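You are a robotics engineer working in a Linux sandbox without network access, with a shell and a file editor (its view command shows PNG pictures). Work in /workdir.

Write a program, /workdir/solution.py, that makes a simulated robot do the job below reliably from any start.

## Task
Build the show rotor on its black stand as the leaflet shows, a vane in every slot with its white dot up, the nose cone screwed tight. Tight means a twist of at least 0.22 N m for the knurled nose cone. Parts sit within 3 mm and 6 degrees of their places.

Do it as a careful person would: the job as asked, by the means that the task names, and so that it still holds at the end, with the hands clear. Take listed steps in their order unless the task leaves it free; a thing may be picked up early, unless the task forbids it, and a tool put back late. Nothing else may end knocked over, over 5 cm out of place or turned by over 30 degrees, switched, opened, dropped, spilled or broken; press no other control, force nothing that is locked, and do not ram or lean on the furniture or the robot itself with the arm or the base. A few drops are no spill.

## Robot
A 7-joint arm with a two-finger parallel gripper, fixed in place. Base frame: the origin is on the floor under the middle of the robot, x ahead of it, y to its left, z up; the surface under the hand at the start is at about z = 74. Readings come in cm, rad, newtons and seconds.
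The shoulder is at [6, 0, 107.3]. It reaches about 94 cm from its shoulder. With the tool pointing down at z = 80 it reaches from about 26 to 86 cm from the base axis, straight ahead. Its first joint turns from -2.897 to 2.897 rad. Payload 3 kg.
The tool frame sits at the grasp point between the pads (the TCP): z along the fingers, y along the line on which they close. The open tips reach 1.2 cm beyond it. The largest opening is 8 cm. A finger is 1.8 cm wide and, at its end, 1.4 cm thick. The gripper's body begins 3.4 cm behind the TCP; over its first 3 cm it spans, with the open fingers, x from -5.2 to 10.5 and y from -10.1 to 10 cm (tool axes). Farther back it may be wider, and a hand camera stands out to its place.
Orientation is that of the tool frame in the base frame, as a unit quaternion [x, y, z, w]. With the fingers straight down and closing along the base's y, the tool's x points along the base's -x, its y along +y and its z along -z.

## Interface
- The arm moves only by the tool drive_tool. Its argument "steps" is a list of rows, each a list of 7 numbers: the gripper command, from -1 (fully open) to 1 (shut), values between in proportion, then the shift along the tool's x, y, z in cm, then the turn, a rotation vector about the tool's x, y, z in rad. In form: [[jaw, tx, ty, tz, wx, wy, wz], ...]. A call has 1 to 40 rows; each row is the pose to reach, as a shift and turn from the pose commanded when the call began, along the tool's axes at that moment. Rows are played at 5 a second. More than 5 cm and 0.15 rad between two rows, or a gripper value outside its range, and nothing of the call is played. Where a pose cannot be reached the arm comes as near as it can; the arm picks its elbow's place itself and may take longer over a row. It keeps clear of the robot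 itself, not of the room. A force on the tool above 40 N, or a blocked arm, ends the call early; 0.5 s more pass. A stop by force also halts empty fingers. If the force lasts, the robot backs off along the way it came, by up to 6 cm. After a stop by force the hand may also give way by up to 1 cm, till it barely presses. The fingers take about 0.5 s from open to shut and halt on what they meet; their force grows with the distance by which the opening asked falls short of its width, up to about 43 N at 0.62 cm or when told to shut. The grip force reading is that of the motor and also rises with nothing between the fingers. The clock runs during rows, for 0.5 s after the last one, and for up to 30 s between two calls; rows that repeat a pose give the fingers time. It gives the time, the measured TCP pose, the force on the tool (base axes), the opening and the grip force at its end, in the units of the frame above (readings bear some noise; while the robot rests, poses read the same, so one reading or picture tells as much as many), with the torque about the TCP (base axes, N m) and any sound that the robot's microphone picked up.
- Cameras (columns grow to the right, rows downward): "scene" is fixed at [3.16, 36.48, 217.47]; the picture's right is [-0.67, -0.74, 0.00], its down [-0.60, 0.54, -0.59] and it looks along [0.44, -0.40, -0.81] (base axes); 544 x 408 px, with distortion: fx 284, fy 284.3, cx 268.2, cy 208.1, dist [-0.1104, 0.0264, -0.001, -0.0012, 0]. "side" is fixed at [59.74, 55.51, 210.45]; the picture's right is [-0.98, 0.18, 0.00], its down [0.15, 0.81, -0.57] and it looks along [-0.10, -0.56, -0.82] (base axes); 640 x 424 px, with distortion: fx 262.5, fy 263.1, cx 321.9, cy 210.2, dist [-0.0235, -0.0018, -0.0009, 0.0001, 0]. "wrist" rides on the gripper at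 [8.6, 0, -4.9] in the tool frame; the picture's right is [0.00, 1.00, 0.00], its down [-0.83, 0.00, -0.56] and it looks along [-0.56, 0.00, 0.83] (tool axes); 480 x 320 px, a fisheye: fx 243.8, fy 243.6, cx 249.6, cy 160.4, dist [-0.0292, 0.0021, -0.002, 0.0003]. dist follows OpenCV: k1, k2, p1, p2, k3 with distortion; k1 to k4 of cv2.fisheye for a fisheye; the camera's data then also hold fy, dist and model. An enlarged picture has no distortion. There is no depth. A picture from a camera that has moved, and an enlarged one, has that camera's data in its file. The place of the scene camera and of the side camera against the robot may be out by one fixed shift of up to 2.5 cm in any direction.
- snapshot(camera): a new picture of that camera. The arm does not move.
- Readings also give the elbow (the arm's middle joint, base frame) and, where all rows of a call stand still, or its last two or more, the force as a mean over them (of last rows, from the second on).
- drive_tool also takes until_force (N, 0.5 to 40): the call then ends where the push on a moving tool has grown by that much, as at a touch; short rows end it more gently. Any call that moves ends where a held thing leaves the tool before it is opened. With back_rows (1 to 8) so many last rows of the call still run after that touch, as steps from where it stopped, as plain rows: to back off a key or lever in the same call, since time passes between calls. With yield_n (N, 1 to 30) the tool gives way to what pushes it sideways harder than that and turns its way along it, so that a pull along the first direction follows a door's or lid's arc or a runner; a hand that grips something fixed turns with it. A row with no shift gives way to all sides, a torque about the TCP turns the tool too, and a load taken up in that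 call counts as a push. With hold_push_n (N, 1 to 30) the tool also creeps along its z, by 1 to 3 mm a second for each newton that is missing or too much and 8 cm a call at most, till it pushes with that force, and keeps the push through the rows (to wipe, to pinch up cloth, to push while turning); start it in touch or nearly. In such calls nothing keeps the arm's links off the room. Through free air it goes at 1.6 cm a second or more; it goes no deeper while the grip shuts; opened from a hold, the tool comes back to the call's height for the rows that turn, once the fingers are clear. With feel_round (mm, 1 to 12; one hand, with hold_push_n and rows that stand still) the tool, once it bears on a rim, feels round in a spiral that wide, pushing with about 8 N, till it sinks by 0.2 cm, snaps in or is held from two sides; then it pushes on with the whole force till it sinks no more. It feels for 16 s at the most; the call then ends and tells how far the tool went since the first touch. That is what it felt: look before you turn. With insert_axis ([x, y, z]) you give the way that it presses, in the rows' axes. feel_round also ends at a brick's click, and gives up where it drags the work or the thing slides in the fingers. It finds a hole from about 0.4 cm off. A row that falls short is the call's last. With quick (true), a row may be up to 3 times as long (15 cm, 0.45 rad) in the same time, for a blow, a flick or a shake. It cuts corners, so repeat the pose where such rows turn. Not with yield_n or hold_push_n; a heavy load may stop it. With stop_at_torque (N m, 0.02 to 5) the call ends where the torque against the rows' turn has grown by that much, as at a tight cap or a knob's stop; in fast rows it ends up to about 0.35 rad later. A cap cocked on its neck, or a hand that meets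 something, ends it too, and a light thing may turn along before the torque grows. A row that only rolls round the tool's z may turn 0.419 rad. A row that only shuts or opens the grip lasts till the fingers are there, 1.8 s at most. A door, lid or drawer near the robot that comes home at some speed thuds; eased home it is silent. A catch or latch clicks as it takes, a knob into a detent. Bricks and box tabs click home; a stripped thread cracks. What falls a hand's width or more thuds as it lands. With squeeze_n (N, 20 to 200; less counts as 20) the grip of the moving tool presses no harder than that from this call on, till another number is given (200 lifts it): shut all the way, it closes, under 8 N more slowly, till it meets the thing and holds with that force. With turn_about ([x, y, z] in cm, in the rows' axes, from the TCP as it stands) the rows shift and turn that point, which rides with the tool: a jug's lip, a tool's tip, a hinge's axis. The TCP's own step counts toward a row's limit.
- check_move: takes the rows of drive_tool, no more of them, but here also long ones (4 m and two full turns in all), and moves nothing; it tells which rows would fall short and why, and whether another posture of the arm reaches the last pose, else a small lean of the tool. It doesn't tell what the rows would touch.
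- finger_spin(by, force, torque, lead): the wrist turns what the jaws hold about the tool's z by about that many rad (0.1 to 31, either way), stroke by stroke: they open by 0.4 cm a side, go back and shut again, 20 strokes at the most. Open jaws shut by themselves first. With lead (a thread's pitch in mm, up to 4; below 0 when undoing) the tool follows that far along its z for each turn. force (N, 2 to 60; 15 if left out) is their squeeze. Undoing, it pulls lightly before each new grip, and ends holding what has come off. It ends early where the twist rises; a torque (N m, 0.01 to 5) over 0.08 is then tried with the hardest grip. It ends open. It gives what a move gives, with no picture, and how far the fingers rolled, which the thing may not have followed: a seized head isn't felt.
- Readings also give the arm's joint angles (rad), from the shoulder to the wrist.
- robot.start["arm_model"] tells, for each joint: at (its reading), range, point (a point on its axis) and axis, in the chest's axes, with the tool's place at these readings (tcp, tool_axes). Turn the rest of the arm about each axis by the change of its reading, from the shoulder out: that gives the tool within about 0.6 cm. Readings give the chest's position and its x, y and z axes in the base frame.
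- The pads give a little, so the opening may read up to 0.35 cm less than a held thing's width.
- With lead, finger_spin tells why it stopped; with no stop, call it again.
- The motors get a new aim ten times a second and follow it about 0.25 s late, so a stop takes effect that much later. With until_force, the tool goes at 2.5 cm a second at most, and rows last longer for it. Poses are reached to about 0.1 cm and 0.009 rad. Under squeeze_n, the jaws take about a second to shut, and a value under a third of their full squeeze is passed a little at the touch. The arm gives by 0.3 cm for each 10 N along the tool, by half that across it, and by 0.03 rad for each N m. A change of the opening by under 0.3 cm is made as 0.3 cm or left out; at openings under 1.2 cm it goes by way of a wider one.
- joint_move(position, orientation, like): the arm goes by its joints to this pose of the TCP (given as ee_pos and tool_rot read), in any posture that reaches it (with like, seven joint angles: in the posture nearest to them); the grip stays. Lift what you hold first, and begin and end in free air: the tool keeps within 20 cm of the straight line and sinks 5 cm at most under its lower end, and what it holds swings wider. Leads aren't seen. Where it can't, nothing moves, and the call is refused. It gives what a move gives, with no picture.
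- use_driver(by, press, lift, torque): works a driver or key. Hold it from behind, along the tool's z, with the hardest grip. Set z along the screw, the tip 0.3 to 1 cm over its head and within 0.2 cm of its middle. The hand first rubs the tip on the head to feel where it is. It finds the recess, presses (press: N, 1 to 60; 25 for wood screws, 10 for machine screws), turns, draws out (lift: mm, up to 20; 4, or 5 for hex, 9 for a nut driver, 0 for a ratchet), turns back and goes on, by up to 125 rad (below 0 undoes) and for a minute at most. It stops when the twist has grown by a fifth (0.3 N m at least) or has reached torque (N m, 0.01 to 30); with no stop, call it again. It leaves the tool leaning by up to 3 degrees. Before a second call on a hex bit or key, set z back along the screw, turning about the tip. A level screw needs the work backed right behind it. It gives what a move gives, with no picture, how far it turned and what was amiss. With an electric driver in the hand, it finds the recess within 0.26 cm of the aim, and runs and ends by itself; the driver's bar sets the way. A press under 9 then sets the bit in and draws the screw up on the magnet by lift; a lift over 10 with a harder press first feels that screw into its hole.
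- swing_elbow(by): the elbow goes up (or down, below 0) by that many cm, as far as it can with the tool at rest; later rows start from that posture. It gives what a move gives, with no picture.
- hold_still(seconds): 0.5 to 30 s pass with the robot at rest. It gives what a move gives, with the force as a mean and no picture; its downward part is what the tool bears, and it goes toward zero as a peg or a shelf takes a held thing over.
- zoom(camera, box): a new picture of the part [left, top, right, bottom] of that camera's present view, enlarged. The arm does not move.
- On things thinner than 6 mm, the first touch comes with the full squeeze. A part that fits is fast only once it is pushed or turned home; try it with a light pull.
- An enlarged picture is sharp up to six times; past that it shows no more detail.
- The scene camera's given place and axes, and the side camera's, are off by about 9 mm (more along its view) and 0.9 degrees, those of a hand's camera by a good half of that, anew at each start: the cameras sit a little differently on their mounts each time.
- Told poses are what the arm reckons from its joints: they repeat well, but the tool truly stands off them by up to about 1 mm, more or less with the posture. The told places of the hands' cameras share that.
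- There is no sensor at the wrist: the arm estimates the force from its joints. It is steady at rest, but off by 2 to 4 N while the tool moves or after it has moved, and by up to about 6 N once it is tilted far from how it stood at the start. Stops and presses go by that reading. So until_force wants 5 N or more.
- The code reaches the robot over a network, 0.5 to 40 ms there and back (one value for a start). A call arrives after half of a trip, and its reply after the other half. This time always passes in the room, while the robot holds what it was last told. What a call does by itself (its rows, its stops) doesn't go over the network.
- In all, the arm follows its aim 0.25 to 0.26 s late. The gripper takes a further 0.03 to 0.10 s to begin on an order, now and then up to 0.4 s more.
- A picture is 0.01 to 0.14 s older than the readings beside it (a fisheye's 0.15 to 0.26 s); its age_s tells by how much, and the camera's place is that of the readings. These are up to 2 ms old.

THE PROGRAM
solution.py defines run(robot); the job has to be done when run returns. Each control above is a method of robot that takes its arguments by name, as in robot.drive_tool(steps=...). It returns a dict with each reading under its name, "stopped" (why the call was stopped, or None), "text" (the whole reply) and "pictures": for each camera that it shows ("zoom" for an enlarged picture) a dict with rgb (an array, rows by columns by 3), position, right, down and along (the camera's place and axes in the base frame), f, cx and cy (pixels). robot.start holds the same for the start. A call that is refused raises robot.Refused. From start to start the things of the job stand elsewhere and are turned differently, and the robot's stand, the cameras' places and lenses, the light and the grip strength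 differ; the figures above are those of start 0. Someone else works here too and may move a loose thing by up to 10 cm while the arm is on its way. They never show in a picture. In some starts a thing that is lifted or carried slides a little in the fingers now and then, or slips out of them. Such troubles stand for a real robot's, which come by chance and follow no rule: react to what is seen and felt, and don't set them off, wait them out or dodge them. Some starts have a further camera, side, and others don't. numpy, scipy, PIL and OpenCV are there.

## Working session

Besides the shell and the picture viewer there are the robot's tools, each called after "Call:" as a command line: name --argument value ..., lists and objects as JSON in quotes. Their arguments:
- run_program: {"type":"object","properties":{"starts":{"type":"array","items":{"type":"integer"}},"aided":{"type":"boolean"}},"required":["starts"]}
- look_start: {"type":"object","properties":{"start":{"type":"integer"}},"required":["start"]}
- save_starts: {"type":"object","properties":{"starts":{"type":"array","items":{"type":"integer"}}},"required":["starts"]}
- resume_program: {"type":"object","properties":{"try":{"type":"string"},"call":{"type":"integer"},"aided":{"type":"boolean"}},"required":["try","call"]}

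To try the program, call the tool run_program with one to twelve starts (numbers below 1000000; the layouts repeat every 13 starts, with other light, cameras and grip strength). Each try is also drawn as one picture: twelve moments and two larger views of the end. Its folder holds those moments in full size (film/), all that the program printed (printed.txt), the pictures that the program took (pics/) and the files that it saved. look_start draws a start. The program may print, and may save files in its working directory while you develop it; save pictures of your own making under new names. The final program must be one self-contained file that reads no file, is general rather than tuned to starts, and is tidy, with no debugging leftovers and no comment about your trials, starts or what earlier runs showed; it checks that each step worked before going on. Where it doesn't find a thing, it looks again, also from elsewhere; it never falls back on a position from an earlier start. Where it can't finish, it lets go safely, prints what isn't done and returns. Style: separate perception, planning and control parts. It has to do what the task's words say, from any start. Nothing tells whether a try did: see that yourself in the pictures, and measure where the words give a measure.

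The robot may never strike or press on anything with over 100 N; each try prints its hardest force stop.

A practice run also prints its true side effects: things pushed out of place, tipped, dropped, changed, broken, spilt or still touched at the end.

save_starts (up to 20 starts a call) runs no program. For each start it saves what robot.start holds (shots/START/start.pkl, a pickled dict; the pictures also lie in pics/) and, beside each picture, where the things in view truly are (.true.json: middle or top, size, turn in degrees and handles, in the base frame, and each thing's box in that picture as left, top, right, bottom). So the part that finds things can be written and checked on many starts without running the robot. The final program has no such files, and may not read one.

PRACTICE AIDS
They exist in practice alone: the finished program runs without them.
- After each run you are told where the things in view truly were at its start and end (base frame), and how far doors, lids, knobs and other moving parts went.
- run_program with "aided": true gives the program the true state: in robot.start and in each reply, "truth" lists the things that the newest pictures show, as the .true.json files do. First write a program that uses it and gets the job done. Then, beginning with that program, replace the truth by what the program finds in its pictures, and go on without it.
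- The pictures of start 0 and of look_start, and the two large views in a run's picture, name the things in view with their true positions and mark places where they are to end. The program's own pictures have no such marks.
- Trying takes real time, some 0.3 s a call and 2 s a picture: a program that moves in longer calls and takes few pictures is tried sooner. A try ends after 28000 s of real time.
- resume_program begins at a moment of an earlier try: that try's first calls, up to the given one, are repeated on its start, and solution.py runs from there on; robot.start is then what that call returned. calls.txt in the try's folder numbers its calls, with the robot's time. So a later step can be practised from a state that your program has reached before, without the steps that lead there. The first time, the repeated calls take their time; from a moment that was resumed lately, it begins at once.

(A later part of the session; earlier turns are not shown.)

View /workdir/v.png

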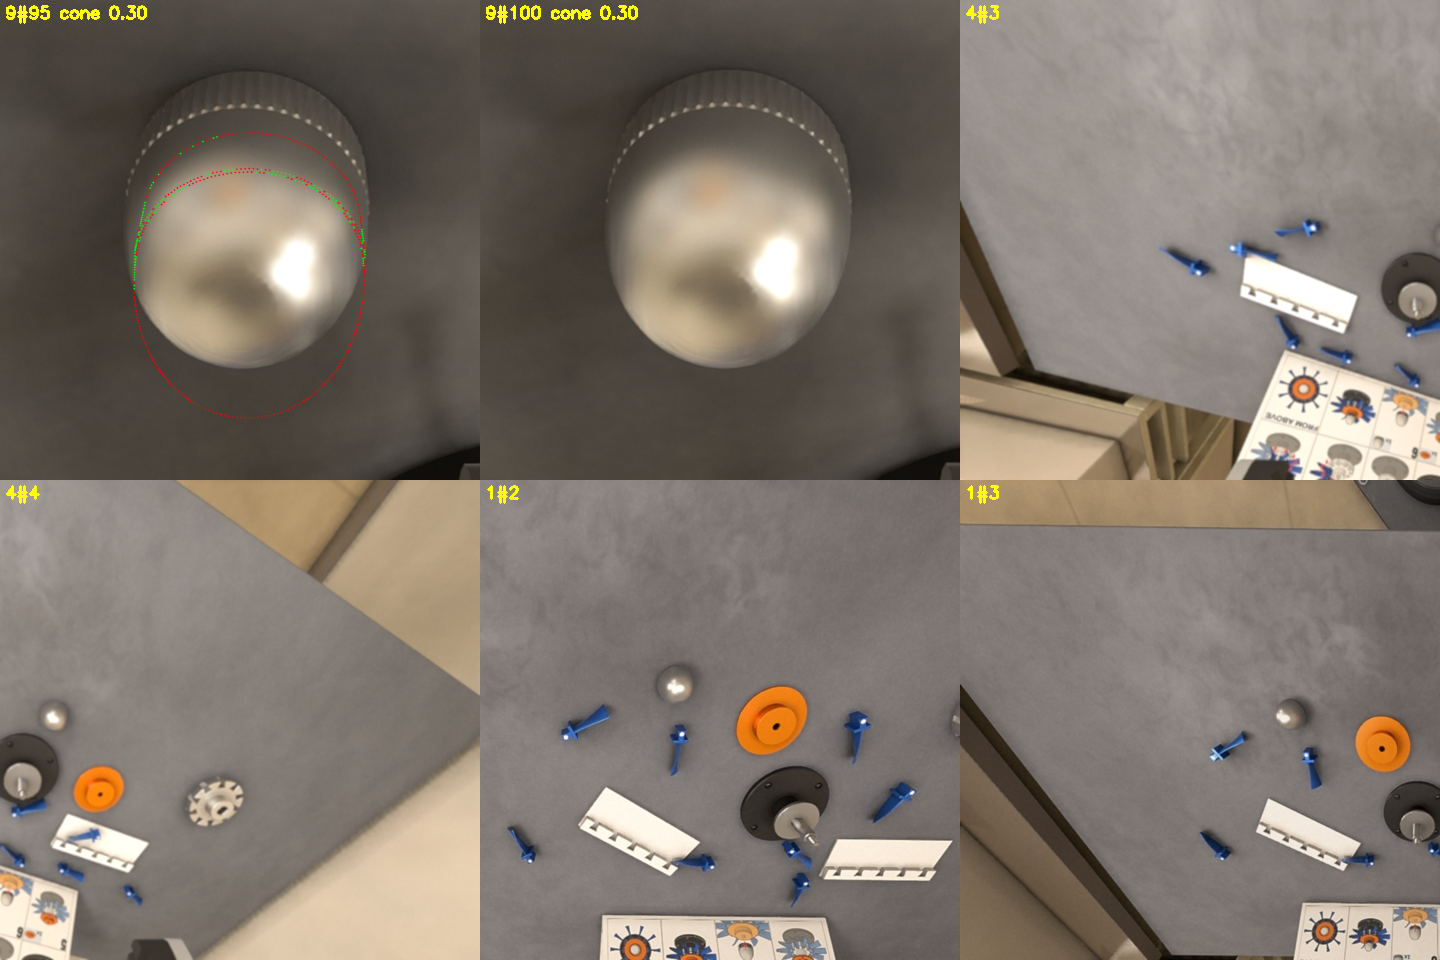

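```bash
cd /workdir && wc -l src/*.py dev/hooks.py && cat src/p1_geometry.py src/p2_shapes.py
```

```text
  113 src/p1_geometry.py
  197 src/p2_shapes.py
  270 src/p3_vision.py
  295 src/p4_finding.py
  339 src/p5_planning.py
   74 src/p6_control.py
  334 src/p7_job.py
   59 dev/hooks.py
 1681 total
"""Builds the show rotor: disc onto the stand, ten vanes into the disc, locking plate, nose cone.

Lengths are in cm, angles in rad, poses are 4 x 4 matrices in the base frame. The parts of this file:
geometry, part models, perception (hand camera only), planning, control, and the job itself.
"""
from contextlib import suppress
from dataclasses import dataclass
from functools import cache, cached_property

import cv2
import numpy as np
from scipy import fft, ndimage
from scipy.optimize import least_squares
from scipy.spatial import cKDTree
from scipy.spatial.transform import Rotation

# ======================================================================================================
# Geometry
# ======================================================================================================

X, Y, Z = np.eye(3)


def unit(v):
    v = np.asarray(v, float)
    return v / np.maximum(np.linalg.norm(v, axis=-1, keepdims=True), 1e-12)


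def rotation(vector):
    return Rotation.from_rotvec(vector).as_matrix()


def pose(turn=np.eye(3), place=(0, 0, 0)):
    turn, place = np.asarray(turn, float), np.asarray(place, float)
    result = np.zeros(np.broadcast_shapes(turn.shape[:-2], place.shape[:-1]) + (4, 4))
    result[..., :3, :3], result[..., :3, 3], result[..., 3, 3] = turn, place, 1
    return result


def shift(vector):
    return pose(place=vector)


def spin(axis, angle):
    return pose(rotation(np.multiply.outer(angle, axis)))


def inverse(transform):
    return np.linalg.inv(transform)


def moved(transform, points):
    """Points (n, 3) under one transform, or under each of a batch."""
    return np.asarray(points, float) @ np.swapaxes(transform[..., :3, :3], -1, -2).copy() + transform[..., None, :3, 3]


def point_of(transform, point):
    return moved(transform, [point])[..., 0, :]


def from_twist(twist):
    return pose(rotation(twist[3:]), twist[:3])


def difference(goal, now):
    """Shift and rotation vector, along the base axes, that take one pose to another."""
    turn = Rotation.from_matrix(goal[..., :3, :3] @ np.swapaxes(now[..., :3, :3], -1, -2)).as_rotvec()
    return np.concatenate([goal[..., :3, 3] - now[..., :3, 3], turn], axis=-1)


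def nudged(transform, twist):
    """The pose shifted, and turned about its own origin, along the base axes."""
    return pose(rotation(twist[..., 3:]) @ transform[:3, :3], transform[:3, 3] + twist[..., :3])


def apart(a, b):
    """Distance and angle between two poses."""
    gap = difference(a, b)
    return np.linalg.norm(gap[..., :3], axis=-1), np.linalg.norm(gap[..., 3:], axis=-1)


def between(a, b, fractions):
    return nudged(a, np.outer(fractions, difference(b, a)))


def heading(vector):
    return np.arctan2(vector[..., 1], vector[..., 0])


def level(angle):
    """The horizontal unit vector at this heading."""
    return np.stack([np.cos(angle), np.sin(angle), np.zeros_like(angle)], axis=-1)


def upright(place, yaw=0.0):
    return shift(place) @ spin(Z, yaw)


def lean_of(transform):
    """Angle between a pose's z axis and the vertical."""
    return np.arccos(np.clip(transform[..., 2, 2], -1, 1))


def fingers_down(yaw, pitch=0.0):
    """Tool pose at the origin with the hand camera on the side `yaw`; a positive pitch raises the camera."""
    return spin(Z, yaw) @ spin(X, np.pi) @ spin(Y, pitch)


def spread(*axes):
    """All combinations of the given values, one flat array for each."""
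    return [a.ravel() for a in np.meshgrid(*axes, indexing="ij")]


# ======================================================================================================
# Shapes of the parts and of the hand
# ======================================================================================================


def ring(outline, z):
    return np.column_stack([outline, np.full(len(outline), z)])


def arc(radius, start, end, count):
    return radius * level(np.linspace(start, end, count))[:, :2]


def circle(radius, count=48):
    return arc(radius, 0, 2 * np.pi, count + 1)[:-1]


def mirrored(half):
    """A counter-clockwise outline from its half at positive y, given in the order of x."""
    half = np.array(half, float)
    return np.vstack([half * [1, -1], half[::-1]])


def inset(outline, distance):
    inward = unit(np.roll(outline, -1, 0) - outline)[:, ::-1] * [-1, 1]
    before = np.roll(inward, 1, 0)
    return outline + distance * (inward + before) / (1 + np.sum(inward * before, axis=1, keepdims=True))


def double_d(radius, flat):
    """A circle with two flats along x."""
    end = arc(radius, -np.arcsin(flat / radius), np.arcsin(flat / radius), 16)
    return np.vstack([end, -end])


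def lathe(profile, count=48, centre=(0, 0)):
    return [ring(circle(radius, count) + centre, z) for radius, z in profile]


def prism(outline, bottom, top):
    return [ring(outline, bottom), ring(outline, top)]


def block(low, high):
    corners = [(low[0], low[1]), (high[0], low[1]), (high[0], high[1]), (low[0], high[1])]
    return prism(corners, low[2], high[2])


class Shape:
    """A solid made of lofts. A loft is a stack of counter-clockwise rings with equally many corners."""

    def __init__(self, *lofts, grain=0.25):
        pieces = zip(*(self._mesh(np.array(loft)) for loft in lofts))
        self.edges, self.sides, self.triangles, self.normals, self.signs = map(np.concatenate, pieces)
        corners = self.edges[:, 0]
        self.middle = (corners.min(axis=0) + corners.max(axis=0)) / 2
        self.radius = np.linalg.norm(corners - self.middle, axis=1).max()
        self.cloud = self.surface(grain)

    @staticmethod
    def _mesh(rings):
        """Edges with the normals of their two sides; triangles with normal and sign (-1 cuts a cap out)."""
        ahead = np.roll(rings, -1, axis=1)
        a, b, c, d = rings[:-1], ahead[:-1], ahead[1:], rings[1:]
        walls = unit(np.cross(c - a, d - b))
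        centres = np.broadcast_to(rings[[0, -1]].mean(axis=1, keepdims=True), (2, *rings.shape[1:]))
        fans = np.cross(rings[[0, -1]] - centres, ahead[[0, -1]] - centres)
        facing = np.broadcast_to(unit(fans.sum(axis=1, keepdims=True)), fans.shape)
        caps = facing * np.array([-1, 1])[:, None, None]
        layers = np.concatenate([caps[:1], walls, caps[1:]])

        def rows(*groups):
            return np.concatenate([np.stack(group, axis=2).reshape(-1, len(group), 3) for group in groups])

        return (rows((a, d), (rings, ahead)), rows((walls, np.roll(walls, 1, axis=1)), (layers[:-1], layers[1:])),
                rows((a, b, c), (a, c, d), (centres, rings[[0, -1]], ahead[[0, -1]])),
                np.concatenate([walls, walls, caps]).reshape(-1, 3),
                np.r_[np.ones(2 * walls[..., 0].size), np.sign(np.sum(fans * facing, axis=2)).ravel()])

    @cache
    def surface(self, grain):
        """Points all over the surface, about `grain` apart."""
        a, b, c = self.triangles.transpose(1, 0, 2)
        counts = (np.linalg.norm(np.cross(b - a, c - a), axis=1) * 2 / grain ** 2).astype(int) + 1
        mix = np.random.default_rng(0).dirichlet([0.7] * 3, counts.sum())
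        points = np.vstack([self.edges[:, 0], np.einsum("nk,nkj->nj", mix, np.repeat(self.triangles, counts, 0))])
        return points[np.unique(np.round(points / grain), axis=0, return_index=True)[1]]

    def hides(self, points, eye):
        """Which of the points lie behind this solid; points and eye are in its own frame."""
        rays, axis = unit(points - eye), self.middle - eye
        near = np.linalg.norm(np.cross(rays, axis), axis=1) < self.radius
        front = np.sum((eye - self.triangles[:, 0]) * self.normals, axis=1) > 0
        corners = self.triangles[front] - eye
        planes = np.cross(np.roll(corners, 1, axis=1), np.roll(corners, 2, axis=1))
        volume = np.sum(corners[:, 0] * planes[:, 0], axis=1)
        planes = (planes * np.sign(volume)[:, None, None]).astype(np.float32)
        u, v, w = rays[near].astype(np.float32) @ planes.transpose(1, 2, 0)
        ray, triangle = np.nonzero((u > 0) & (v > 0) & (w > 0))
        depth = np.abs(volume[triangle]) / (u[ray, triangle] + v[ray, triangle] + w[ray, triangle])
        before = depth < np.linalg.norm(points[near] - eye, axis=1)[ray] - 0.03
        hidden = np.zeros(len(points), bool)
        hidden[near] = np.bincount(ray, self.signs[front][triangle] * before, near.sum()) > 0.5
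        return hidden

    def outline(self, eye, gap):
        """Points, `gap` apart, on the contours and creases that the eye sees, and the edges' directions."""
        seen = np.sum((eye - self.edges.mean(axis=1))[:, None] * self.sides, axis=2) > 0
        crease = np.sum(self.sides[:, 0] * self.sides[:, 1], axis=1) < 0.8
        edges = self.edges[(seen[:, 0] != seen[:, 1]) | (seen.any(axis=1) & crease)]
        spans = edges[:, 1] - edges[:, 0]
        lengths = np.linalg.norm(spans, axis=1)
        ends = np.cumsum(lengths)
        marks = np.arange(gap / 2, ends[-1], gap)
        index = np.searchsorted(ends, marks)
        directions = spans[index] / lengths[index, None]
        points = edges[index, 1] - directions * (ends[index] - marks)[:, None]
        visible = ~self.hides(points, eye)
        return points[visible], directions[visible]


SLOTS = 10
FLANGE_TOP, SHAFT_TOP, STUD_TOP = 5.0, 9.13, 10.53
SLOT_RADIUS, SLOT_FLOOR, DISC_TOP, HUB_TOP = 3.293, 0.3, 2.1, 4.3
PLATFORM_END, VANE_LENGTH, VANE_HEIGHT, DOT = 1.605, 6.41, 2.4, np.array([0.405, 0, 2.4])
PLATE_TOP = 2.05


def stand_shapes():
    """The stand, and those parts of it that show its turn. Origin on the table; the shaft's flats run along x."""
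    body = lathe([(6.2, 0), (6.2, 0.85), (6.05, 1), (2, 1), (2, 4.45), (3, 4.45), (3, 4.93), (2.93, FLANGE_TOP)], 64)
    shaft = prism(double_d(0.8, 0.65), FLANGE_TOP, SHAFT_TOP - 0.13) + [ring(double_d(0.67, 0.52), SHAFT_TOP)]
    stud = lathe([(0.398, SHAFT_TOP), (0.398, STUD_TOP - 0.1), (0.3, STUD_TOP)], 20)
    screws = [lathe([(0.475, 1), (0.32, 1.2), (0.18, 1.2)], 16, at) for at in arc(5.04, np.pi / 4, 7 * np.pi / 4, 4)]
    return Shape(body, shaft, stud, *screws), Shape(shaft, *screws)


def disc_shape():
    """Origin at the bottom; the bore's flats run along x, where a slot is too."""
    pitch, neck = 2 * np.pi / SLOTS, np.arcsin(0.372 / 4.5)
    tooth = np.vstack([[(4.086, -0.372), (SLOT_RADIUS, -0.588), (SLOT_RADIUS, 0.588), (4.086, 0.372)],
                       arc(4.5, neck, pitch - neck, 5)])
    rim = moved(spin(Z, pitch * np.arange(SLOTS)), ring(tooth, 0)).reshape(-1, 3)[:, :2]
    body = prism(rim, SLOT_FLOOR, DISC_TOP - 0.08) + [ring(inset(rim, 0.08), DISC_TOP)]
    hub = moved(spin(Z, -np.pi * 15 / 32), np.vstack(lathe([(1.9, DISC_TOP), (1.9, 4.2), (1.8, HUB_TOP)], 32)))
    bore = [ring(double_d(0.923, 0.777), HUB_TOP)] + prism(double_d(0.823, 0.677), HUB_TOP - 0.1, DISC_TOP + 0.01)
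    return Shape(lathe([(4.5, 0), (4.5, SLOT_FLOOR)], 60), body, [*hub.reshape(3, 32, 3), *bore])


def blade_twist(x):
    share = np.clip((x - PLATFORM_END) / (VANE_LENGTH - PLATFORM_END), 0, 1)
    return -0.014 + 0.119 * share + 0.552 * share ** 2


def vane_shape():
    """Origin at the bottom of the root's inner face; x runs along the blade and the dot is on top."""
    root = prism(mirrored([(0, 0.552), (0.718, 0.322), (1.239, 0.322)]), 0, VANE_HEIGHT)
    platform = block((1.239, -0.983, 0), (PLATFORM_END, 0.983, VANE_HEIGHT))
    chord = np.array([0.003, 0.03, 0.09, 0.18, 0.3, 0.45, 0.6, 0.75, 0.9, 1])[::-1]
    profile = 1.4845 * np.sqrt(chord) + np.polyval([-0.5075, 1.4215, -1.758, -0.63, 0], chord)
    blade = []
    for s in np.linspace(0, 1, 9):
        half, camber = (0.397 - 0.127 * s) * profile + 0.005, 0.62 * chord * (1 - chord) - 0.099
        section = np.column_stack([np.zeros(20), np.r_[camber + half, (camber - half)[::-1]],
                                   2.29 * (0.5 - np.r_[chord, chord[::-1]])])
        x = PLATFORM_END + (VANE_LENGTH - PLATFORM_END) * s
        blade.append(moved(shift((x, 0, 1.19)) @ spin(X, blade_twist(x)), section))
    dot = lathe([(0.281, VANE_HEIGHT), (0.281, VANE_HEIGHT + 0.005)], 16, DOT[:2])
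    return Shape(root, platform, blade, dot, grain=0.15)


(STAND, STAND_MARKS), DISC, VANE = stand_shapes(), disc_shape(), vane_shape()
PLATE = Shape(lathe([(4.4, 0), (4.4, 0.34), (4.37, 0.37), (2.4, 0.37), (2.4, 2.01), (2.36, PLATE_TOP),
                     (0.5, PLATE_TOP), (0.465, 2.02), (0.465, 1.63)], 64))
CONE = Shape(lathe([(2.04, 0), (2.04, 1.2)] + [(2 * (1 - s ** 2.17) ** 0.475, 1.24 + 2.96 * s)
                                               for s in np.sin(np.linspace(0, 1.48, 12))], 40))
HOLDER = Shape(block((-3.87, -9.2, 0), (3.87, 9.2, 0.38)), block((1.7, -9, 0.38), (3.8, 9, 1.36)), grain=0.35)
LEAFLET = Shape([block((0, -21, 0), (19.4, 21, 0))[0], block((13.1, -21, 26.6), (13.3, 21, 0))[0]], grain=0.8)

# The hand as boxes (low corner, high corner) in the tool frame. The finger is the one at positive y,
# measured from its pad; the gripper's body, a box beside it, camera, bracket and wrist follow.
FINGER_BOXES = np.array([[(-0.9, 0, -0.7), (0.9, 1.45, 1.2)],
                         [(-1.0, 0, -1.6), (1.0, 2.0, -0.7)],
                         [(-1.1, 0, -3.5), (1.1, 2.7, -1.6)]])
BODY_BOXES = np.array([[(-2.1, -10.1, -11), (2.1, 10.1, -3.4)],
                       [(-5.2, -1.6, -9), (-2, 1.6, -4.4)],
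                       [(7.7, -1.4, -9), (11.3, 1.4, -4.8)],
                       [(2, -1.4, -11), (8.5, 1.4, -6.8)],
                       [(-4.6, -9.2, -16), (4.6, 4.6, -11)],
                       [(-6, -6, -30), (6, 6, -16)]])


def hand_boxes(width):
    finger = FINGER_BOXES + Y * width / 2
    return np.concatenate([finger, -finger[:, ::-1] * [1, 1, 0] + finger * Z, BODY_BOXES])
```

```bash
cd /workdir && cat src/p3_vision.py
```

```text
# ======================================================================================================
# Perception: pictures of the hand camera, and fitting shapes to them
# ======================================================================================================

LENS_AXES = np.array([(0, 1, 0), (-0.8267, 0, -0.5627), (-0.5627, 0, 0.8267)]).T


class Lens:
    """The hand camera: its fisheye, and its pose on the tool, which the calibration corrects."""

    def __init__(self, picture):
        self.mount = pose(LENS_AXES, (8.6, 0, -4.87))
        self.focal, self.bend = picture["f"], picture["dist"][0]
        self.centre = np.array([picture["cx"], picture["cy"]])
        self.size = np.array(picture["rgb"].shape[1::-1])
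        self.cast = np.ones(3, np.float32)

    def balance(self, views):
        """Takes the colour cast from pictures that mostly show the grey table."""
        grey = np.median(np.concatenate([view.rgb[::4, ::4] for view in views]), axis=(0, 1))
        self.cast = (grey / grey.mean()).astype(np.float32)

    def pixel(self, tool, target):
        x, y, z = point_of(inverse(tool @ self.mount), target)
        angle = np.arctan2(np.hypot(x, y), z)
        return self.centre + self.focal * angle * (1 + self.bend * angle ** 2) * unit((x, y))

    def covers(self, tool, target):
        """Whether a point is well inside the fisheye picture, and not down where the hand fills it."""
        return np.all(np.abs(self.pixel(tool, target) / self.size - (0.5, 0.4)) < (0.42, 0.32))

    def box(self, tool, target, radius):
        """The part of the fisheye picture that shows a ball in the room."""
        distance = np.linalg.norm(target - point_of(tool, self.mount[:3, 3]))
        half = np.clip(self.focal * np.arctan(radius / distance), 34, 125)
        middle = np.clip(self.pixel(tool, target), half, self.size - half)
        return np.r_[middle - half, middle + half].astype(int).tolist()


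class View:
    """An enlarged picture, with the hand as it stood."""

    def __init__(self, picture, lens, place, width):
        axes = Rotation.from_matrix(np.column_stack([picture[k] for k in ("right", "down", "along")]) @ LENS_AXES.T)
        self.tool, self.lens, self.width = pose(axes.as_matrix(), place), lens, width
        self.rgb, self.focal = picture["rgb"], picture["f"]
        self.centre = np.array([picture["cx"], picture["cy"]])
        self.size = np.array(self.rgb.shape[1::-1])
        self._blurred, self._trends = {}, {}
        grain = np.median(np.linalg.norm(np.diff(self.blurred(1), axis=1), axis=2))
        self.faint = max(2.0, 2.5 * grain)

    @property
    def camera(self):
        return self.tool @ self.lens.mount

    @property
    def eye(self):
        return self.camera[:3, 3]

    def blurred(self, steps):
        if steps not in self._blurred:
            self._blurred[steps] = cv2.GaussianBlur(self.rgb.astype(np.float32), (0, 0), 0.7 * steps)
        return self._blurred[steps]

    def trend(self, blur):
        """The doubled normals of the picture's edges, smeared over `blur` pixels."""
        blur = int(np.clip(blur, 1, 20))
        if blur not in self._trends:
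            dy, dx = np.gradient(self.blurred(1 + blur // 4), axis=(0, 1))
            self._trends[blur] = cv2.GaussianBlur(doubled_normals(dx, dy, 2 * self.faint), (0, 0), blur)
        return self._trends[blur]

    def project(self, points):
        camera = self.camera
        seen = (points - camera[:3, 3]) @ camera[:3, :3]
        return self.centre + self.focal * seen[..., :2] / np.maximum(seen[..., 2:], 0.1)

    def project_many(self, poses, points):
        """The pixels of a shape's points at each of many poses."""
        rows = (inverse(self.camera) @ poses)[:, :3].transpose(1, 0, 2).reshape(-1, 4).astype(np.float32)
        x, y, z = (rows @ np.vstack([points.T, np.ones(len(points))]).astype(np.float32)).reshape(3, len(poses), -1)
        scale = self.focal / np.maximum(z, 0.1)
        return np.stack([x * scale + float(self.centre[0]), y * scale + float(self.centre[1])], axis=2)

    def pixel_size(self, point):
        return max((point - self.eye) @ self.camera[:3, 2], 1.0) / self.focal

    @cached_property
    def hand_depth(self):
        """For every fourth pixel, how far ahead of the camera the fingers or the gripper's body are."""
        pixels = np.stack(np.meshgrid(*(np.arange(2, size, 4) for size in self.size)), axis=2)
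        rays = np.dstack([(pixels - self.centre) / self.focal, np.ones(pixels.shape[:2])]) @ self.lens.mount[:3, :3].T
        depth = np.full(pixels.shape[:2], np.inf)
        for box in hand_boxes(self.width)[:2 * len(FINGER_BOXES) + 1]:
            steps = (box - self.lens.mount[:3, 3])[:, None, None] / (rays + 1e-9)
            enter, leave = steps.min(axis=0).max(axis=2), steps.max(axis=0).min(axis=2)
            depth = np.where((0 < enter) & (enter < leave), np.minimum(depth, enter), depth)
        return ndimage.minimum_filter(depth, 3)

    def shows(self, points):
        """Which points are in the picture and not behind the hand."""
        pixels, depth = self.project(points), (points - self.eye) @ self.camera[:3, 2]
        cells = (np.clip(pixels, 0, self.size - 4) / 4).astype(int)
        inside = np.all((pixels > 3) & (pixels < self.size - 4), axis=-1)
        return inside & (depth > 0.5) & (depth < self.hand_depth[cells[..., 1], cells[..., 0]])

    def nearest_edges(self, pixels, normals, spread_px):
        """How far along each normal the most likely edge lies, and how much it counts (0 to 1)."""
        stride = max(1, int(spread_px / 3))
        reach = int(2.5 * spread_px / stride) + 3
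        offsets = np.arange(-reach, reach + 1.0) * stride
        lines = pixels[:, None] + offsets[:, None] * normals[:, None]
        beside = normals[:, None, ::-1] * [1.5 * stride, -1.5 * stride]
        profile = sum(sample(self.blurred(stride), lines + k * beside) for k in (-1, 0, 1)) / 3
        slope = np.linalg.norm(profile[:, 2:] - profile[:, :-2], axis=2) / 2
        left, peak, right, offsets = slope[:, :-2], slope[:, 1:-1], slope[:, 2:], offsets[2:-2]
        between_pixels = 0.5 * stride * (left - right) / np.minimum(left - 2 * peak + right, -1e-6)
        offsets = offsets + np.clip(between_pixels, -stride, stride)
        weight = ((peak >= left) & (peak > right)) * peak ** 2 / (peak ** 2 + self.faint ** 2)
        weight = weight * np.exp(-0.5 * (offsets / spread_px) ** 2)
        best = np.arange(len(pixels)), weight.argmax(axis=1)
        return offsets[best], weight[best]


def sample(image, pixels):
    pixels = pixels.astype(np.float32)
    return cv2.remap(image, pixels[..., 0], pixels[..., 1], cv2.INTER_LINEAR, borderMode=cv2.BORDER_REPLICATE)


def doubled_normals(dx, dy, faint):
    """Colour gradients as vectors of twice their angle, 1 long at edges much stronger than `faint`."""
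    doubled = np.stack([np.sum(dx * dx - dy * dy, axis=2), np.sum(2 * dx * dy, axis=2)], axis=2)
    return doubled / (np.sum(dx * dx + dy * dy, axis=2, keepdims=True) + faint ** 2)


def unscreened(view, points, others):
    """Which points the view shows, with neither the hand nor one of the other things before them."""
    shown = view.shows(points)
    for other in others:
        back = inverse(other.pose)
        shown[shown] = ~other.shape.hides(moved(back, points[shown]), point_of(back, view.eye))
    return shown


def seen_edges(shape, supposed, view, gap, others):
    """Points (in the shape's frame) on the edges that the view shows, and their normals in the picture."""
    points, directions = shape.outline(point_of(inverse(supposed), view.eye), gap)
    shown = unscreened(view, moved(supposed, points), others)
    points, ahead = points[shown], (points + 0.01 * directions)[shown]
    along = view.project(moved(supposed, ahead)) - view.project(moved(supposed, points))
    return points, unit(along)[:, ::-1] * [1, -1]


class Sighting:
    """The edges of a shape at a supposed pose, paired with the edges of one picture."""

    def __init__(self, shape, supposed, view, slack, others):
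        pixel = view.pixel_size(point_of(supposed, shape.middle))
        spread_px = float(np.clip(slack / pixel, 1.2, 30))
        self.view = view
        self.points, self.normals = seen_edges(shape, supposed, view, pixel * max(4, spread_px), others)
        self.pixels = view.project(moved(supposed, self.points))
        self.offsets = self.weights = np.zeros(0)
        if len(self.points):
            self.offsets, self.weights = view.nearest_edges(self.pixels, self.normals, spread_px)
        self.scale = np.sqrt(self.weights) / (2 * spread_px)

    def misses(self, supposed):
        moves = self.view.project(moved(supposed, self.points)) - self.pixels
        return self.scale * (np.sum(moves * self.normals, axis=1) - self.offsets)


WELL_SUPPORTED = 0.68
COARSE, FINE = (0.25, 0.2, 0.15, 0.12), (0.1, 0.07, 0.05, 0.035, 0.025, 0.015, 0.015)


def adjust(shape, views, place, freedom, slacks, others=()):
    """Finds the parameters x, about `freedom` large, for which the poses `place(x)`, one a view, suit the
    pictures best. Also tells the support: the share of the shape's edges that the pictures bear out."""
    freedom = np.asarray(freedom, float)
    x = np.zeros(len(freedom))
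    for slack in slacks:
        sightings = [Sighting(shape, at, view, slack, others) for at, view in zip(place(x * freedom), views)]

        def misses(y):
            return np.concatenate([y] + [s.misses(at) for s, at in zip(sightings, place(y * freedom))])

        now = misses(x)
        jacobian = np.column_stack([misses(x + 1e-3 * e) - now for e in np.eye(len(x))]) / 1e-3
        x = x - np.linalg.solve(jacobian.T @ jacobian, jacobian.T @ now)
    weights = np.concatenate([s.weights for s in sightings])
    return x * freedom, weights.sum() / (len(weights) + 10)


def fit(shape, views, guess, freedom, slacks, others=()):
    """The pose near `guess` that suits the pictures, and its support. `freedom` is how far it may shift and
    turn, about its middle, along the base axes."""
    centred, back = guess @ shift(shape.middle), shift(-shape.middle)
    x, support = adjust(shape, views, lambda x: [nudged(centred, x) @ back] * len(views), freedom, slacks, others)
    return nudged(centred, x) @ back, support


def refit(shape, views, found, support, freedom, others=()):
    """Shakes a poorly supported fit out of a local best."""
    shakes = np.random.default_rng(0).normal(size=(12, 6)) * np.minimum(freedom, [0.25] * 3 + [0.1] * 3)
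    for shake in shakes:
        if support > WELL_SUPPORTED:
            break
        guess = nudged(found @ shift(shape.middle), shake) @ shift(-shape.middle)
        found, support = best_of([(found, support), fit(shape, views, guess, freedom, COARSE[2:] + FINE, others)])
    return found, support


def best_of(results):
    """The best supported of some (thing, support) pairs."""
    return max(results, key=lambda result: result[1])


def scan(shape, views, guess, reach, turn=0.0, others=()):
    """The best of the poses within `reach` along the table and `turn` about the vertical from the guess."""
    step = reach / 6
    along, turns = np.linspace(-reach, reach, 13), int(turn * shape.radius / step / 1.5)
    x, y, yaw = spread(along, along, np.arange(-turns, turns + 1) * turn / max(turns, 1))
    twists = np.column_stack([x, y, np.zeros((len(x), 3)), yaw])
    poses = nudged(guess @ shift(shape.middle), twists) @ shift(-shape.middle)
    score = -1e-3 * np.sum(twists ** 2, axis=1)
    for view in views:
        points, normals = seen_edges(shape, guess, view, shape.radius / 9, others)
        if len(points):
            trend = view.trend(0.6 * step / view.pixel_size(point_of(guess, shape.middle)))
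            doubled = level(2 * heading(normals))[:, :2].astype(np.float32).ravel()
            score += sample(trend, view.project_many(poses, points)).reshape(len(poses), -1) @ doubled
    return poses[score.argmax()]


def calibrate(lens, views, stand):
    """Corrects the camera's pose on the tool from views of the stand; gives the stand's pose and support."""
    freedom = np.array([0.5] * 3 + [0.02] * 3 + [1, 1, 0.3, 0.003, 0.003, 0.1])

    def apparent(x):
        return cameras @ inverse(cameras @ from_twist(x[:6])) @ nudged(stand, x[6:])

    def misses(x):
        gaps = difference(apparent(x) @ shift(3 * Z), singly @ shift(3 * Z))
        return np.r_[x / freedom, (gaps / [0.05, 0.05, 0.05, 0.005, 0.005, 1]).ravel()]

    cameras = np.array([view.camera for view in views])
    singly = np.array([fit(STAND, [view], scan(STAND, [view], stand, 2), [1, 1, 1, 0.03, 0.03, 1e-3], COARSE + FINE)[0]
                       for view in views])
    x = least_squares(misses, np.zeros(12), loss="soft_l1").x
    for slacks in (FINE, FINE[2:], None):
        lens.mount, stand = lens.mount @ from_twist(x[:6]), nudged(stand, x[6:])
        cameras = np.array([view.camera for view in views])
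        if slacks:
            stand = turned_right(stand, views) if slacks is FINE else stand
            x, support = adjust(STAND, views, apparent, freedom, slacks)
    return stand, support


def turned_right(stand, views):
    """The stand's pose, turned about its axis to where the flats and the screws are seen."""
    def support(turned):
        return sum(Sighting(STAND_MARKS, turned, view, 0.06, [Thing(STAND, turned)]).weights.mean() for view in views)

    for turns in (np.arange(0, 180, 3.0), np.arange(-2, 3.0)):
        stand = max(stand @ spin(Z, np.radians(turns)), key=support)
    return stand
```

```bash
cd /workdir && cat src/p4_finding.py
```

```text
# ======================================================================================================
# Perception: finding the things on the table
# ======================================================================================================


@dataclass(eq=False)
class Thing:
    shape: Shape
    pose: np.ndarray
    measured: bool = False

    @property
    def middle(self):
        return point_of(self.pose, self.shape.middle)

    @property
    def cloud(self):
        return moved(self.pose, self.shape.cloud)


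def resting(shape, poses, height):
    """The poses raised or lowered until the shape's lowest point is at this height."""
    lowest = moved(poses, shape.edges[:, 0])[..., 2].min(axis=-1)
    return shift(np.multiply.outer(height - lowest, Z)) @ poses


def blueness(view):
    """+1 where the picture has a vane's blue, -1 where it clearly has not."""
    red, _, blue = np.moveaxis(view.blurred(1) / view.lens.cast, 2, 0)
    return np.clip(((blue - red) / (blue + red + 12) - 0.17) / 0.08, -1, 1)


def paleness(view):
    """+1 where the picture is much lighter than the table, -1 where it is not."""
    light = view.blurred(1).max(axis=2)
    return np.clip((light / np.percentile(light, 40) - 1.4) / 0.2, -1, 1)


def dot_evidence(view, vane, others=()):
    """+1 if the view shows the white dot where a vane at this pose has it, -1 if it shows none there, else 0."""
    spots = moved(vane, DOT + ring(np.vstack([circle(0.12, 4), [(0.45, 0), (0.6, 0), (-0.33, 0.3), (-0.33, -0.3)]]), 0))
    if unit(view.eye - spots[0]) @ vane[:3, 2] < 0.25 or not unscreened(view, spots, others).all():
        return 0
    dot, around = np.median(sample(view.blurred(1), view.project(spots)[None])[0, :, 0].reshape(2, 4), axis=1)
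    return 1 if dot > 1.1 * around + 12 else -int(around < 200)


class Ground:
    """A level square of cells round a point, onto which pictures are laid."""

    def __init__(self, centre, reach, cell):
        self.centre, self.cell, self.half = np.asarray(centre, float), cell, int(reach / cell)
        steps = np.arange(-self.half, self.half + 1) * cell
        self.points = self.centre + np.stack(np.meshgrid(steps, steps, [0], indexing="ij"), axis=-1)[:, :, 0]

    def shadows(self, clouds, eye):
        """For each cloud, the cells in front of which the eye sees it."""
        x, y, z = np.moveaxis(clouds - eye.astype(np.float32), 2, 0)
        start = ((eye - self.centre) / self.cell).tolist()
        stretch = -start[2] / np.minimum(z, -0.1)
        i, j = (np.clip(ray * stretch + (begin + self.half + 1.5), 0, 2 * self.half + 2).astype(int)
                for ray, begin in zip((x, y), start))
        masks = np.zeros((len(clouds), 2 * self.half + 3, 2 * self.half + 3), np.uint8)
        masks[np.arange(len(clouds))[:, None], i, j] = 1
        return masks[:, 1:-1, 1:-1]

    def outline_of(self, thing, eye):
        """The cells that a thing covers, with a little to spare."""
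        mask = self.shadows(thing.cloud[None], eye)[0]
        size = int((2.5 if thing.shape is LEAFLET else 0.5) / self.cell) | 1
        mask = cv2.morphologyEx(mask, cv2.MORPH_CLOSE, np.ones((size + 2, size + 2)))
        return cv2.dilate(mask, np.ones((3, 3))) > 0

    def lay(self, view, image):
        """The picture's values at the cells, and which cells it shows."""
        return sample(image, view.project(self.points)), view.shows(self.points)

    def evidence(self, views, colour, others):
        """One map of a colour for each view; 0 where the view shows nothing, or one of the other things."""
        maps = []
        for view in views:
            values, shown = self.lay(view, colour(view))
            for other in others:
                shown &= ~self.outline_of(other, view.eye)
            maps.append((values * shown).astype(np.float32))
        return np.array(maps)

    def peaks(self, values, apart_by, count):
        """The places of the highest values, and those values."""
        tops = np.argwhere((values == ndimage.maximum_filter(values, int(2 * apart_by / self.cell) + 1)) & (values > 0))
        tops = tops[np.argsort(-values[tuple(tops.T)])[:count]]
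        return self.points[tuple(tops.T)], values[tuple(tops.T)]


def slide(shape, poses, views, colour, others, centre, reach, cell):
    """Slides each pose, which stands at the centre, to where its silhouette covers most of a colour and
    leaves least round it. Gives the poses, best first, and the best one's balance (1 if it is all that colour)."""
    stencil = Ground(centre, 1.5 * shape.radius, cell)
    ground = Ground(centre, 1.5 * shape.radius + reach, cell)
    views = [view for view in views if view.shows(ground.points[::4, ::4]).any()]
    if not views:
        return poses, 0.0
    clouds, maps = moved(poses, shape.surface(0.7 * cell)).astype(np.float32), ground.evidence(views, colour, others)
    spectrum, masks, padded = 0, [], [fft.next_fast_len(len(maps[0]), True)] * 2
    for view, evidence in zip(views, maps):
        masks.append(np.array([cv2.morphologyEx(mask, cv2.MORPH_CLOSE, np.ones((3, 3)))
                               for mask in stencil.shadows(clouds, view.eye)], np.float32))
        stencils = 1.5 * masks[-1] - 0.5 * np.array([cv2.dilate(mask, np.ones((5, 5))) for mask in masks[-1]])
        spectrum += fft.rfft2(evidence, padded) * fft.rfft2(stencils, padded).conj()
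    steps = 2 * (ground.half - stencil.half) + 1
    scores = fft.irfft2(spectrum, padded)[:, :steps, :steps]
    flat = scores.reshape(len(poses), -1)
    corners = np.column_stack(np.unravel_index(flat.argmax(axis=1), scores.shape[1:]))
    order = np.argsort(-flat.max(axis=1))
    (i, j), size = corners[order[0]], 2 * stencil.half + 1
    covered = maps[:, i:i + size, j:j + size] * np.array([mask[order[0]] for mask in masks])
    slid = shift(ring((corners - ground.half + stencil.half) * cell, 0)) @ poses
    return slid[order], covered.sum() / (np.abs(covered).sum() + 2 / cell ** 2)


def ring_votes(rings, views, centre, reach, others):
    """Likely places, on the centre's level, of a thing with these level rings (radius, height)."""
    votes = 0
    for radius, height in rings:
        ground = Ground(centre + height * Z, reach, 0.3)
        offsets = Ground(np.zeros(3), radius + 1, 0.3).points
        band = np.exp(-0.5 * ((np.linalg.norm(offsets, axis=2) - radius) / 0.25) ** 2)
        kernels = level(2 * heading(offsets)) * (band / band.sum())[..., None]
        trend = 0
        for view in views:
            colours, shown = ground.lay(view, view.blurred(1))
            for other in others:
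                shown &= ~ground.outline_of(other, view.eye)
            trend += doubled_normals(*np.gradient(colours, axis=(0, 1)), 8) * shown[..., None]
        votes += sum(cv2.filter2D(trend[..., k], -1, kernels[..., k]) for k in (0, 1))
    return ground.peaks(votes, 2, 5)[0] - height * Z


RINGS = {STAND: [(6.15, 0.9), (3, FLANGE_TOP)], DISC: [(4.5, DISC_TOP), (1.85, HUB_TOP)],
         PLATE: [(4.3, 0.2), (2.37, PLATE_TOP)], CONE: [(1.95, 0.5), (1.9, 1.7)]}
ON_TABLE = (0.5, 0.5, 0.05, 0.003, 0.003, 0.2)
NEARLY_LEVEL = (0.5, 0.5, 0.1, 0.01, 0.01, 0.2)
ON_STAND = (0.05, 0.05, 0.05, 0.002, 0.002, 0.02)
IN_HAND = (0.2, 0.2, 0.2, 0.05, 0.05, 0.05)
ANYHOW = (0.5, 0.5, 0.5, 0.2, 0.2, 0.2)
SURE = {DISC: 0.5, VANE: 0.35, PLATE: 0.45, CONE: 0.35}
TURNED_OVER = shift(VANE_HEIGHT * Z) @ spin(X, np.pi)


class Scene:
    """What is known to be on the table. `rotor` holds the stand and the parts that are mounted on it."""

    def __init__(self):
        self.table = 74.0
        self.rotor, self.loose, self.furniture = [], [], []

    @property
    def stand(self):
        return self.rotor[0]

    @property
    def things(self):
        return self.rotor + self.loose + self.furniture

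    def besides(self, thing):
        return [other for other in self.things if other is not thing]

    def on_table(self, point):
        return np.array([point[0], point[1], self.table])

    def screens(self, thing=None):
        """The things whose place in a picture says nothing about a vane's colour."""
        return [other for other in self.besides(thing) if other.shape not in (HOLDER, STAND)]

    def find_round(self, shape, views, centre, reach):
        """The best place for a round thing near the centre, and its support."""
        others, best = [other for other in self.things if other.shape is not HOLDER], (None, 0)
        for place in ring_votes(RINGS[shape], views, self.on_table(centre), reach, others):
            near = [view for view in views if view.shows(place[None])[0]]
            if near:
                guess = scan(shape, near, upright(place), 1.2, np.pi / SLOTS * (shape is DISC))
                found = fit(shape, near, guess, ON_TABLE, COARSE, others)
                best = best_of([best, found])
        return Thing(shape, best[0]), best[1]

    def find_pale(self, shape, views, yaws, cell):
        """The best place for a holder or the leaflet in the work area, and its balance of colour."""
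        found, reach = upright(self.on_table(self.stand.middle)), 42
        for turns in (yaws, np.radians(np.arange(-9, 10, 3))):
            poses, balance = slide(shape, found @ spin(Z, turns), views, paleness, self.furniture, found[:3, 3], reach, cell)
            found, reach = poses[0], 6
        turns = [found, found @ spin(Z, np.pi)] if shape is HOLDER else [found]
        fits = [fit(shape, views, turn, ON_TABLE, (0.6, 0.4) + COARSE, self.furniture) for turn in turns]
        return Thing(shape, best_of(fits)[0]), balance

    def match_vane(self, views, place, rolls, cell, known=None):
        """Poses of a vane near the place, best first, and the balance of colour."""
        centre = self.on_table(place) + 1.1 * Z
        yaws, rolls = spread(np.radians(np.arange(0, 360, 12)), np.radians(rolls))
        poses = resting(VANE, shift(centre) @ spin(Z, yaws) @ spin(X, rolls) @ shift(-VANE.middle), self.table)
        return slide(VANE, poses, views, blueness, self.screens(known), centre, 3, cell)

    def find_vanes(self, views, centre, reach, count):
        """Adds the likeliest vanes near the centre to the loose things."""
        ground = Ground(self.on_table(centre) + 1.1 * Z, reach, 0.4)
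        maps = ground.evidence(views, blueness, self.screens())
        seen, misses = np.maximum(np.sum(maps != 0, axis=0), 2), 0
        while count and misses < 4:
            places, strength = ground.peaks(ndimage.gaussian_filter(np.maximum(maps, 0).sum(axis=0) / seen, 3), 3, 1)
            if not len(places) or strength[0] < 0.08:
                break
            poses, balance = self.match_vane(views, places[0], (0, 90, -90), 0.25)
            vane = Thing(VANE, poses[0])
            maps *= ~np.array([ground.outline_of(vane, view.eye) for view in views])
            maps *= np.linalg.norm(ground.points - places[0], axis=2) > 1
            if balance > 0.2:
                self.loose.append(vane)
                count -= 1
            else:
                misses += 1

    def find_furniture(self, views):
        self.furniture = []
        away = heading(self.stand.middle - np.mean([view.eye for view in views], axis=0))
        searches = [(LEAFLET, away + np.radians(np.arange(-100, 101, 10)), 1.0)]
        for shape, yaws, cell in searches + 2 * [(HOLDER, np.radians(np.arange(0, 180, 10)), 0.5)]:
            thing, balance = self.find_pale(shape, views, yaws, cell)
            if balance > 0.1:
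                self.furniture.append(thing)

    def find_parts(self, views, wanted):
        """Looks afresh for the loose parts; `wanted` lists their shapes."""
        self.loose = []
        self.find_vanes(views, self.stand.middle, 55, wanted.count(VANE))
        for shape in (PLATE, DISC, CONE):
            if shape in wanted:
                thing, support = self.find_round(shape, views, self.stand.middle, 55)
                if support > 0.3:
                    self.loose.append(thing)

    def near(self, thing, reach):
        """The other things that may stand before this one in a picture from close by."""
        return [other for other in self.besides(thing) if other.shape not in (HOLDER, LEAFLET)
                and np.linalg.norm(other.middle - thing.middle) < reach + other.shape.radius]

    def inspect(self, thing, view):
        """Measures a loose thing in a close view; tells whether it is about where it was thought to be."""
        shape, others = thing.shape, self.near(thing, 8)
        freedom = ANYHOW if shape is VANE else NEARLY_LEVEL

        def tried(guess, reach, turn):
            found, support = fit(shape, [view], scan(shape, [view], guess, reach, turn, others), freedom, COARSE + FINE, others)
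            return found, support - 0.15 * (shape is VANE and dot_evidence(view, found, others) < 0)

        found, support = tried(thing.pose, 1.2, {VANE: 0.2, DISC: np.pi / SLOTS}.get(shape, 0))
        if shape is VANE and support < WELL_SUPPORTED:
            poses, balance = self.match_vane([view], thing.middle, np.arange(-75, 91, 15), 0.15, thing)
            guesses = [turned for guess in distinct(poses, 3) for turned in (guess, guess @ TURNED_OVER)]
            found, support = best_of([tried(guess, 0.4, 0.1) for guess in guesses if balance > 0.3] + [(found, support)])
        found, support = refit(shape, [view], found, support, freedom, others)
        if shape is DISC:
            found, support = best_of([fit(DISC, [view], found @ spin(Z, 2 * np.pi * k / SLOTS), freedom, FINE[-2:], others)
                                      for k in range(SLOTS // 2)])
        if support > SURE[shape]:
            thing.pose, thing.measured = found, True
        return support > SURE[shape]


def distinct(poses, count):
    """The first few poses that are turned clearly apart."""
    chosen = []
    while len(poses) and len(chosen) < count:
        chosen.append(poses[0])
        poses = poses[apart(poses, poses[0])[1] > 0.4]
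    return chosen


def measure_held(shape, view, guesses, others):
    """The pose of the part in the fingers, or None if the view bears out none of the guesses."""
    found, support = fit(shape, [view], guesses[0], IN_HAND, COARSE[2:] + FINE, others)
    if support < WELL_SUPPORTED:
        scanned = [scan(shape, [view], guess, 0.8, 0.25 * (shape is not CONE), others) for guess in guesses]
        results = [fit(shape, [view], guess, ANYHOW, COARSE + FINE, others) for guess in scanned]
        found, support = refit(shape, [view], *best_of(results + [(found, support)]), ANYHOW, others)
    return found if support > SURE[shape] else None


def sits_on(seat, shape, view, others):
    """The pose of a mounted part if the view shows it on its seat, else None. A vane hangs a little."""
    guess = seat @ shift(1.7 * X) @ spin(Y, 0.1 * (shape is VANE)) @ shift(-1.7 * X)
    found, support = refit(shape, [view], *fit(shape, [view], guess, IN_HAND, COARSE[2:] + FINE, others), IN_HAND, others)
    distance = np.linalg.norm(point_of(found, shape.middle) - point_of(guess, shape.middle))
    return found if support > SURE[shape] and distance < 0.4 else None
```

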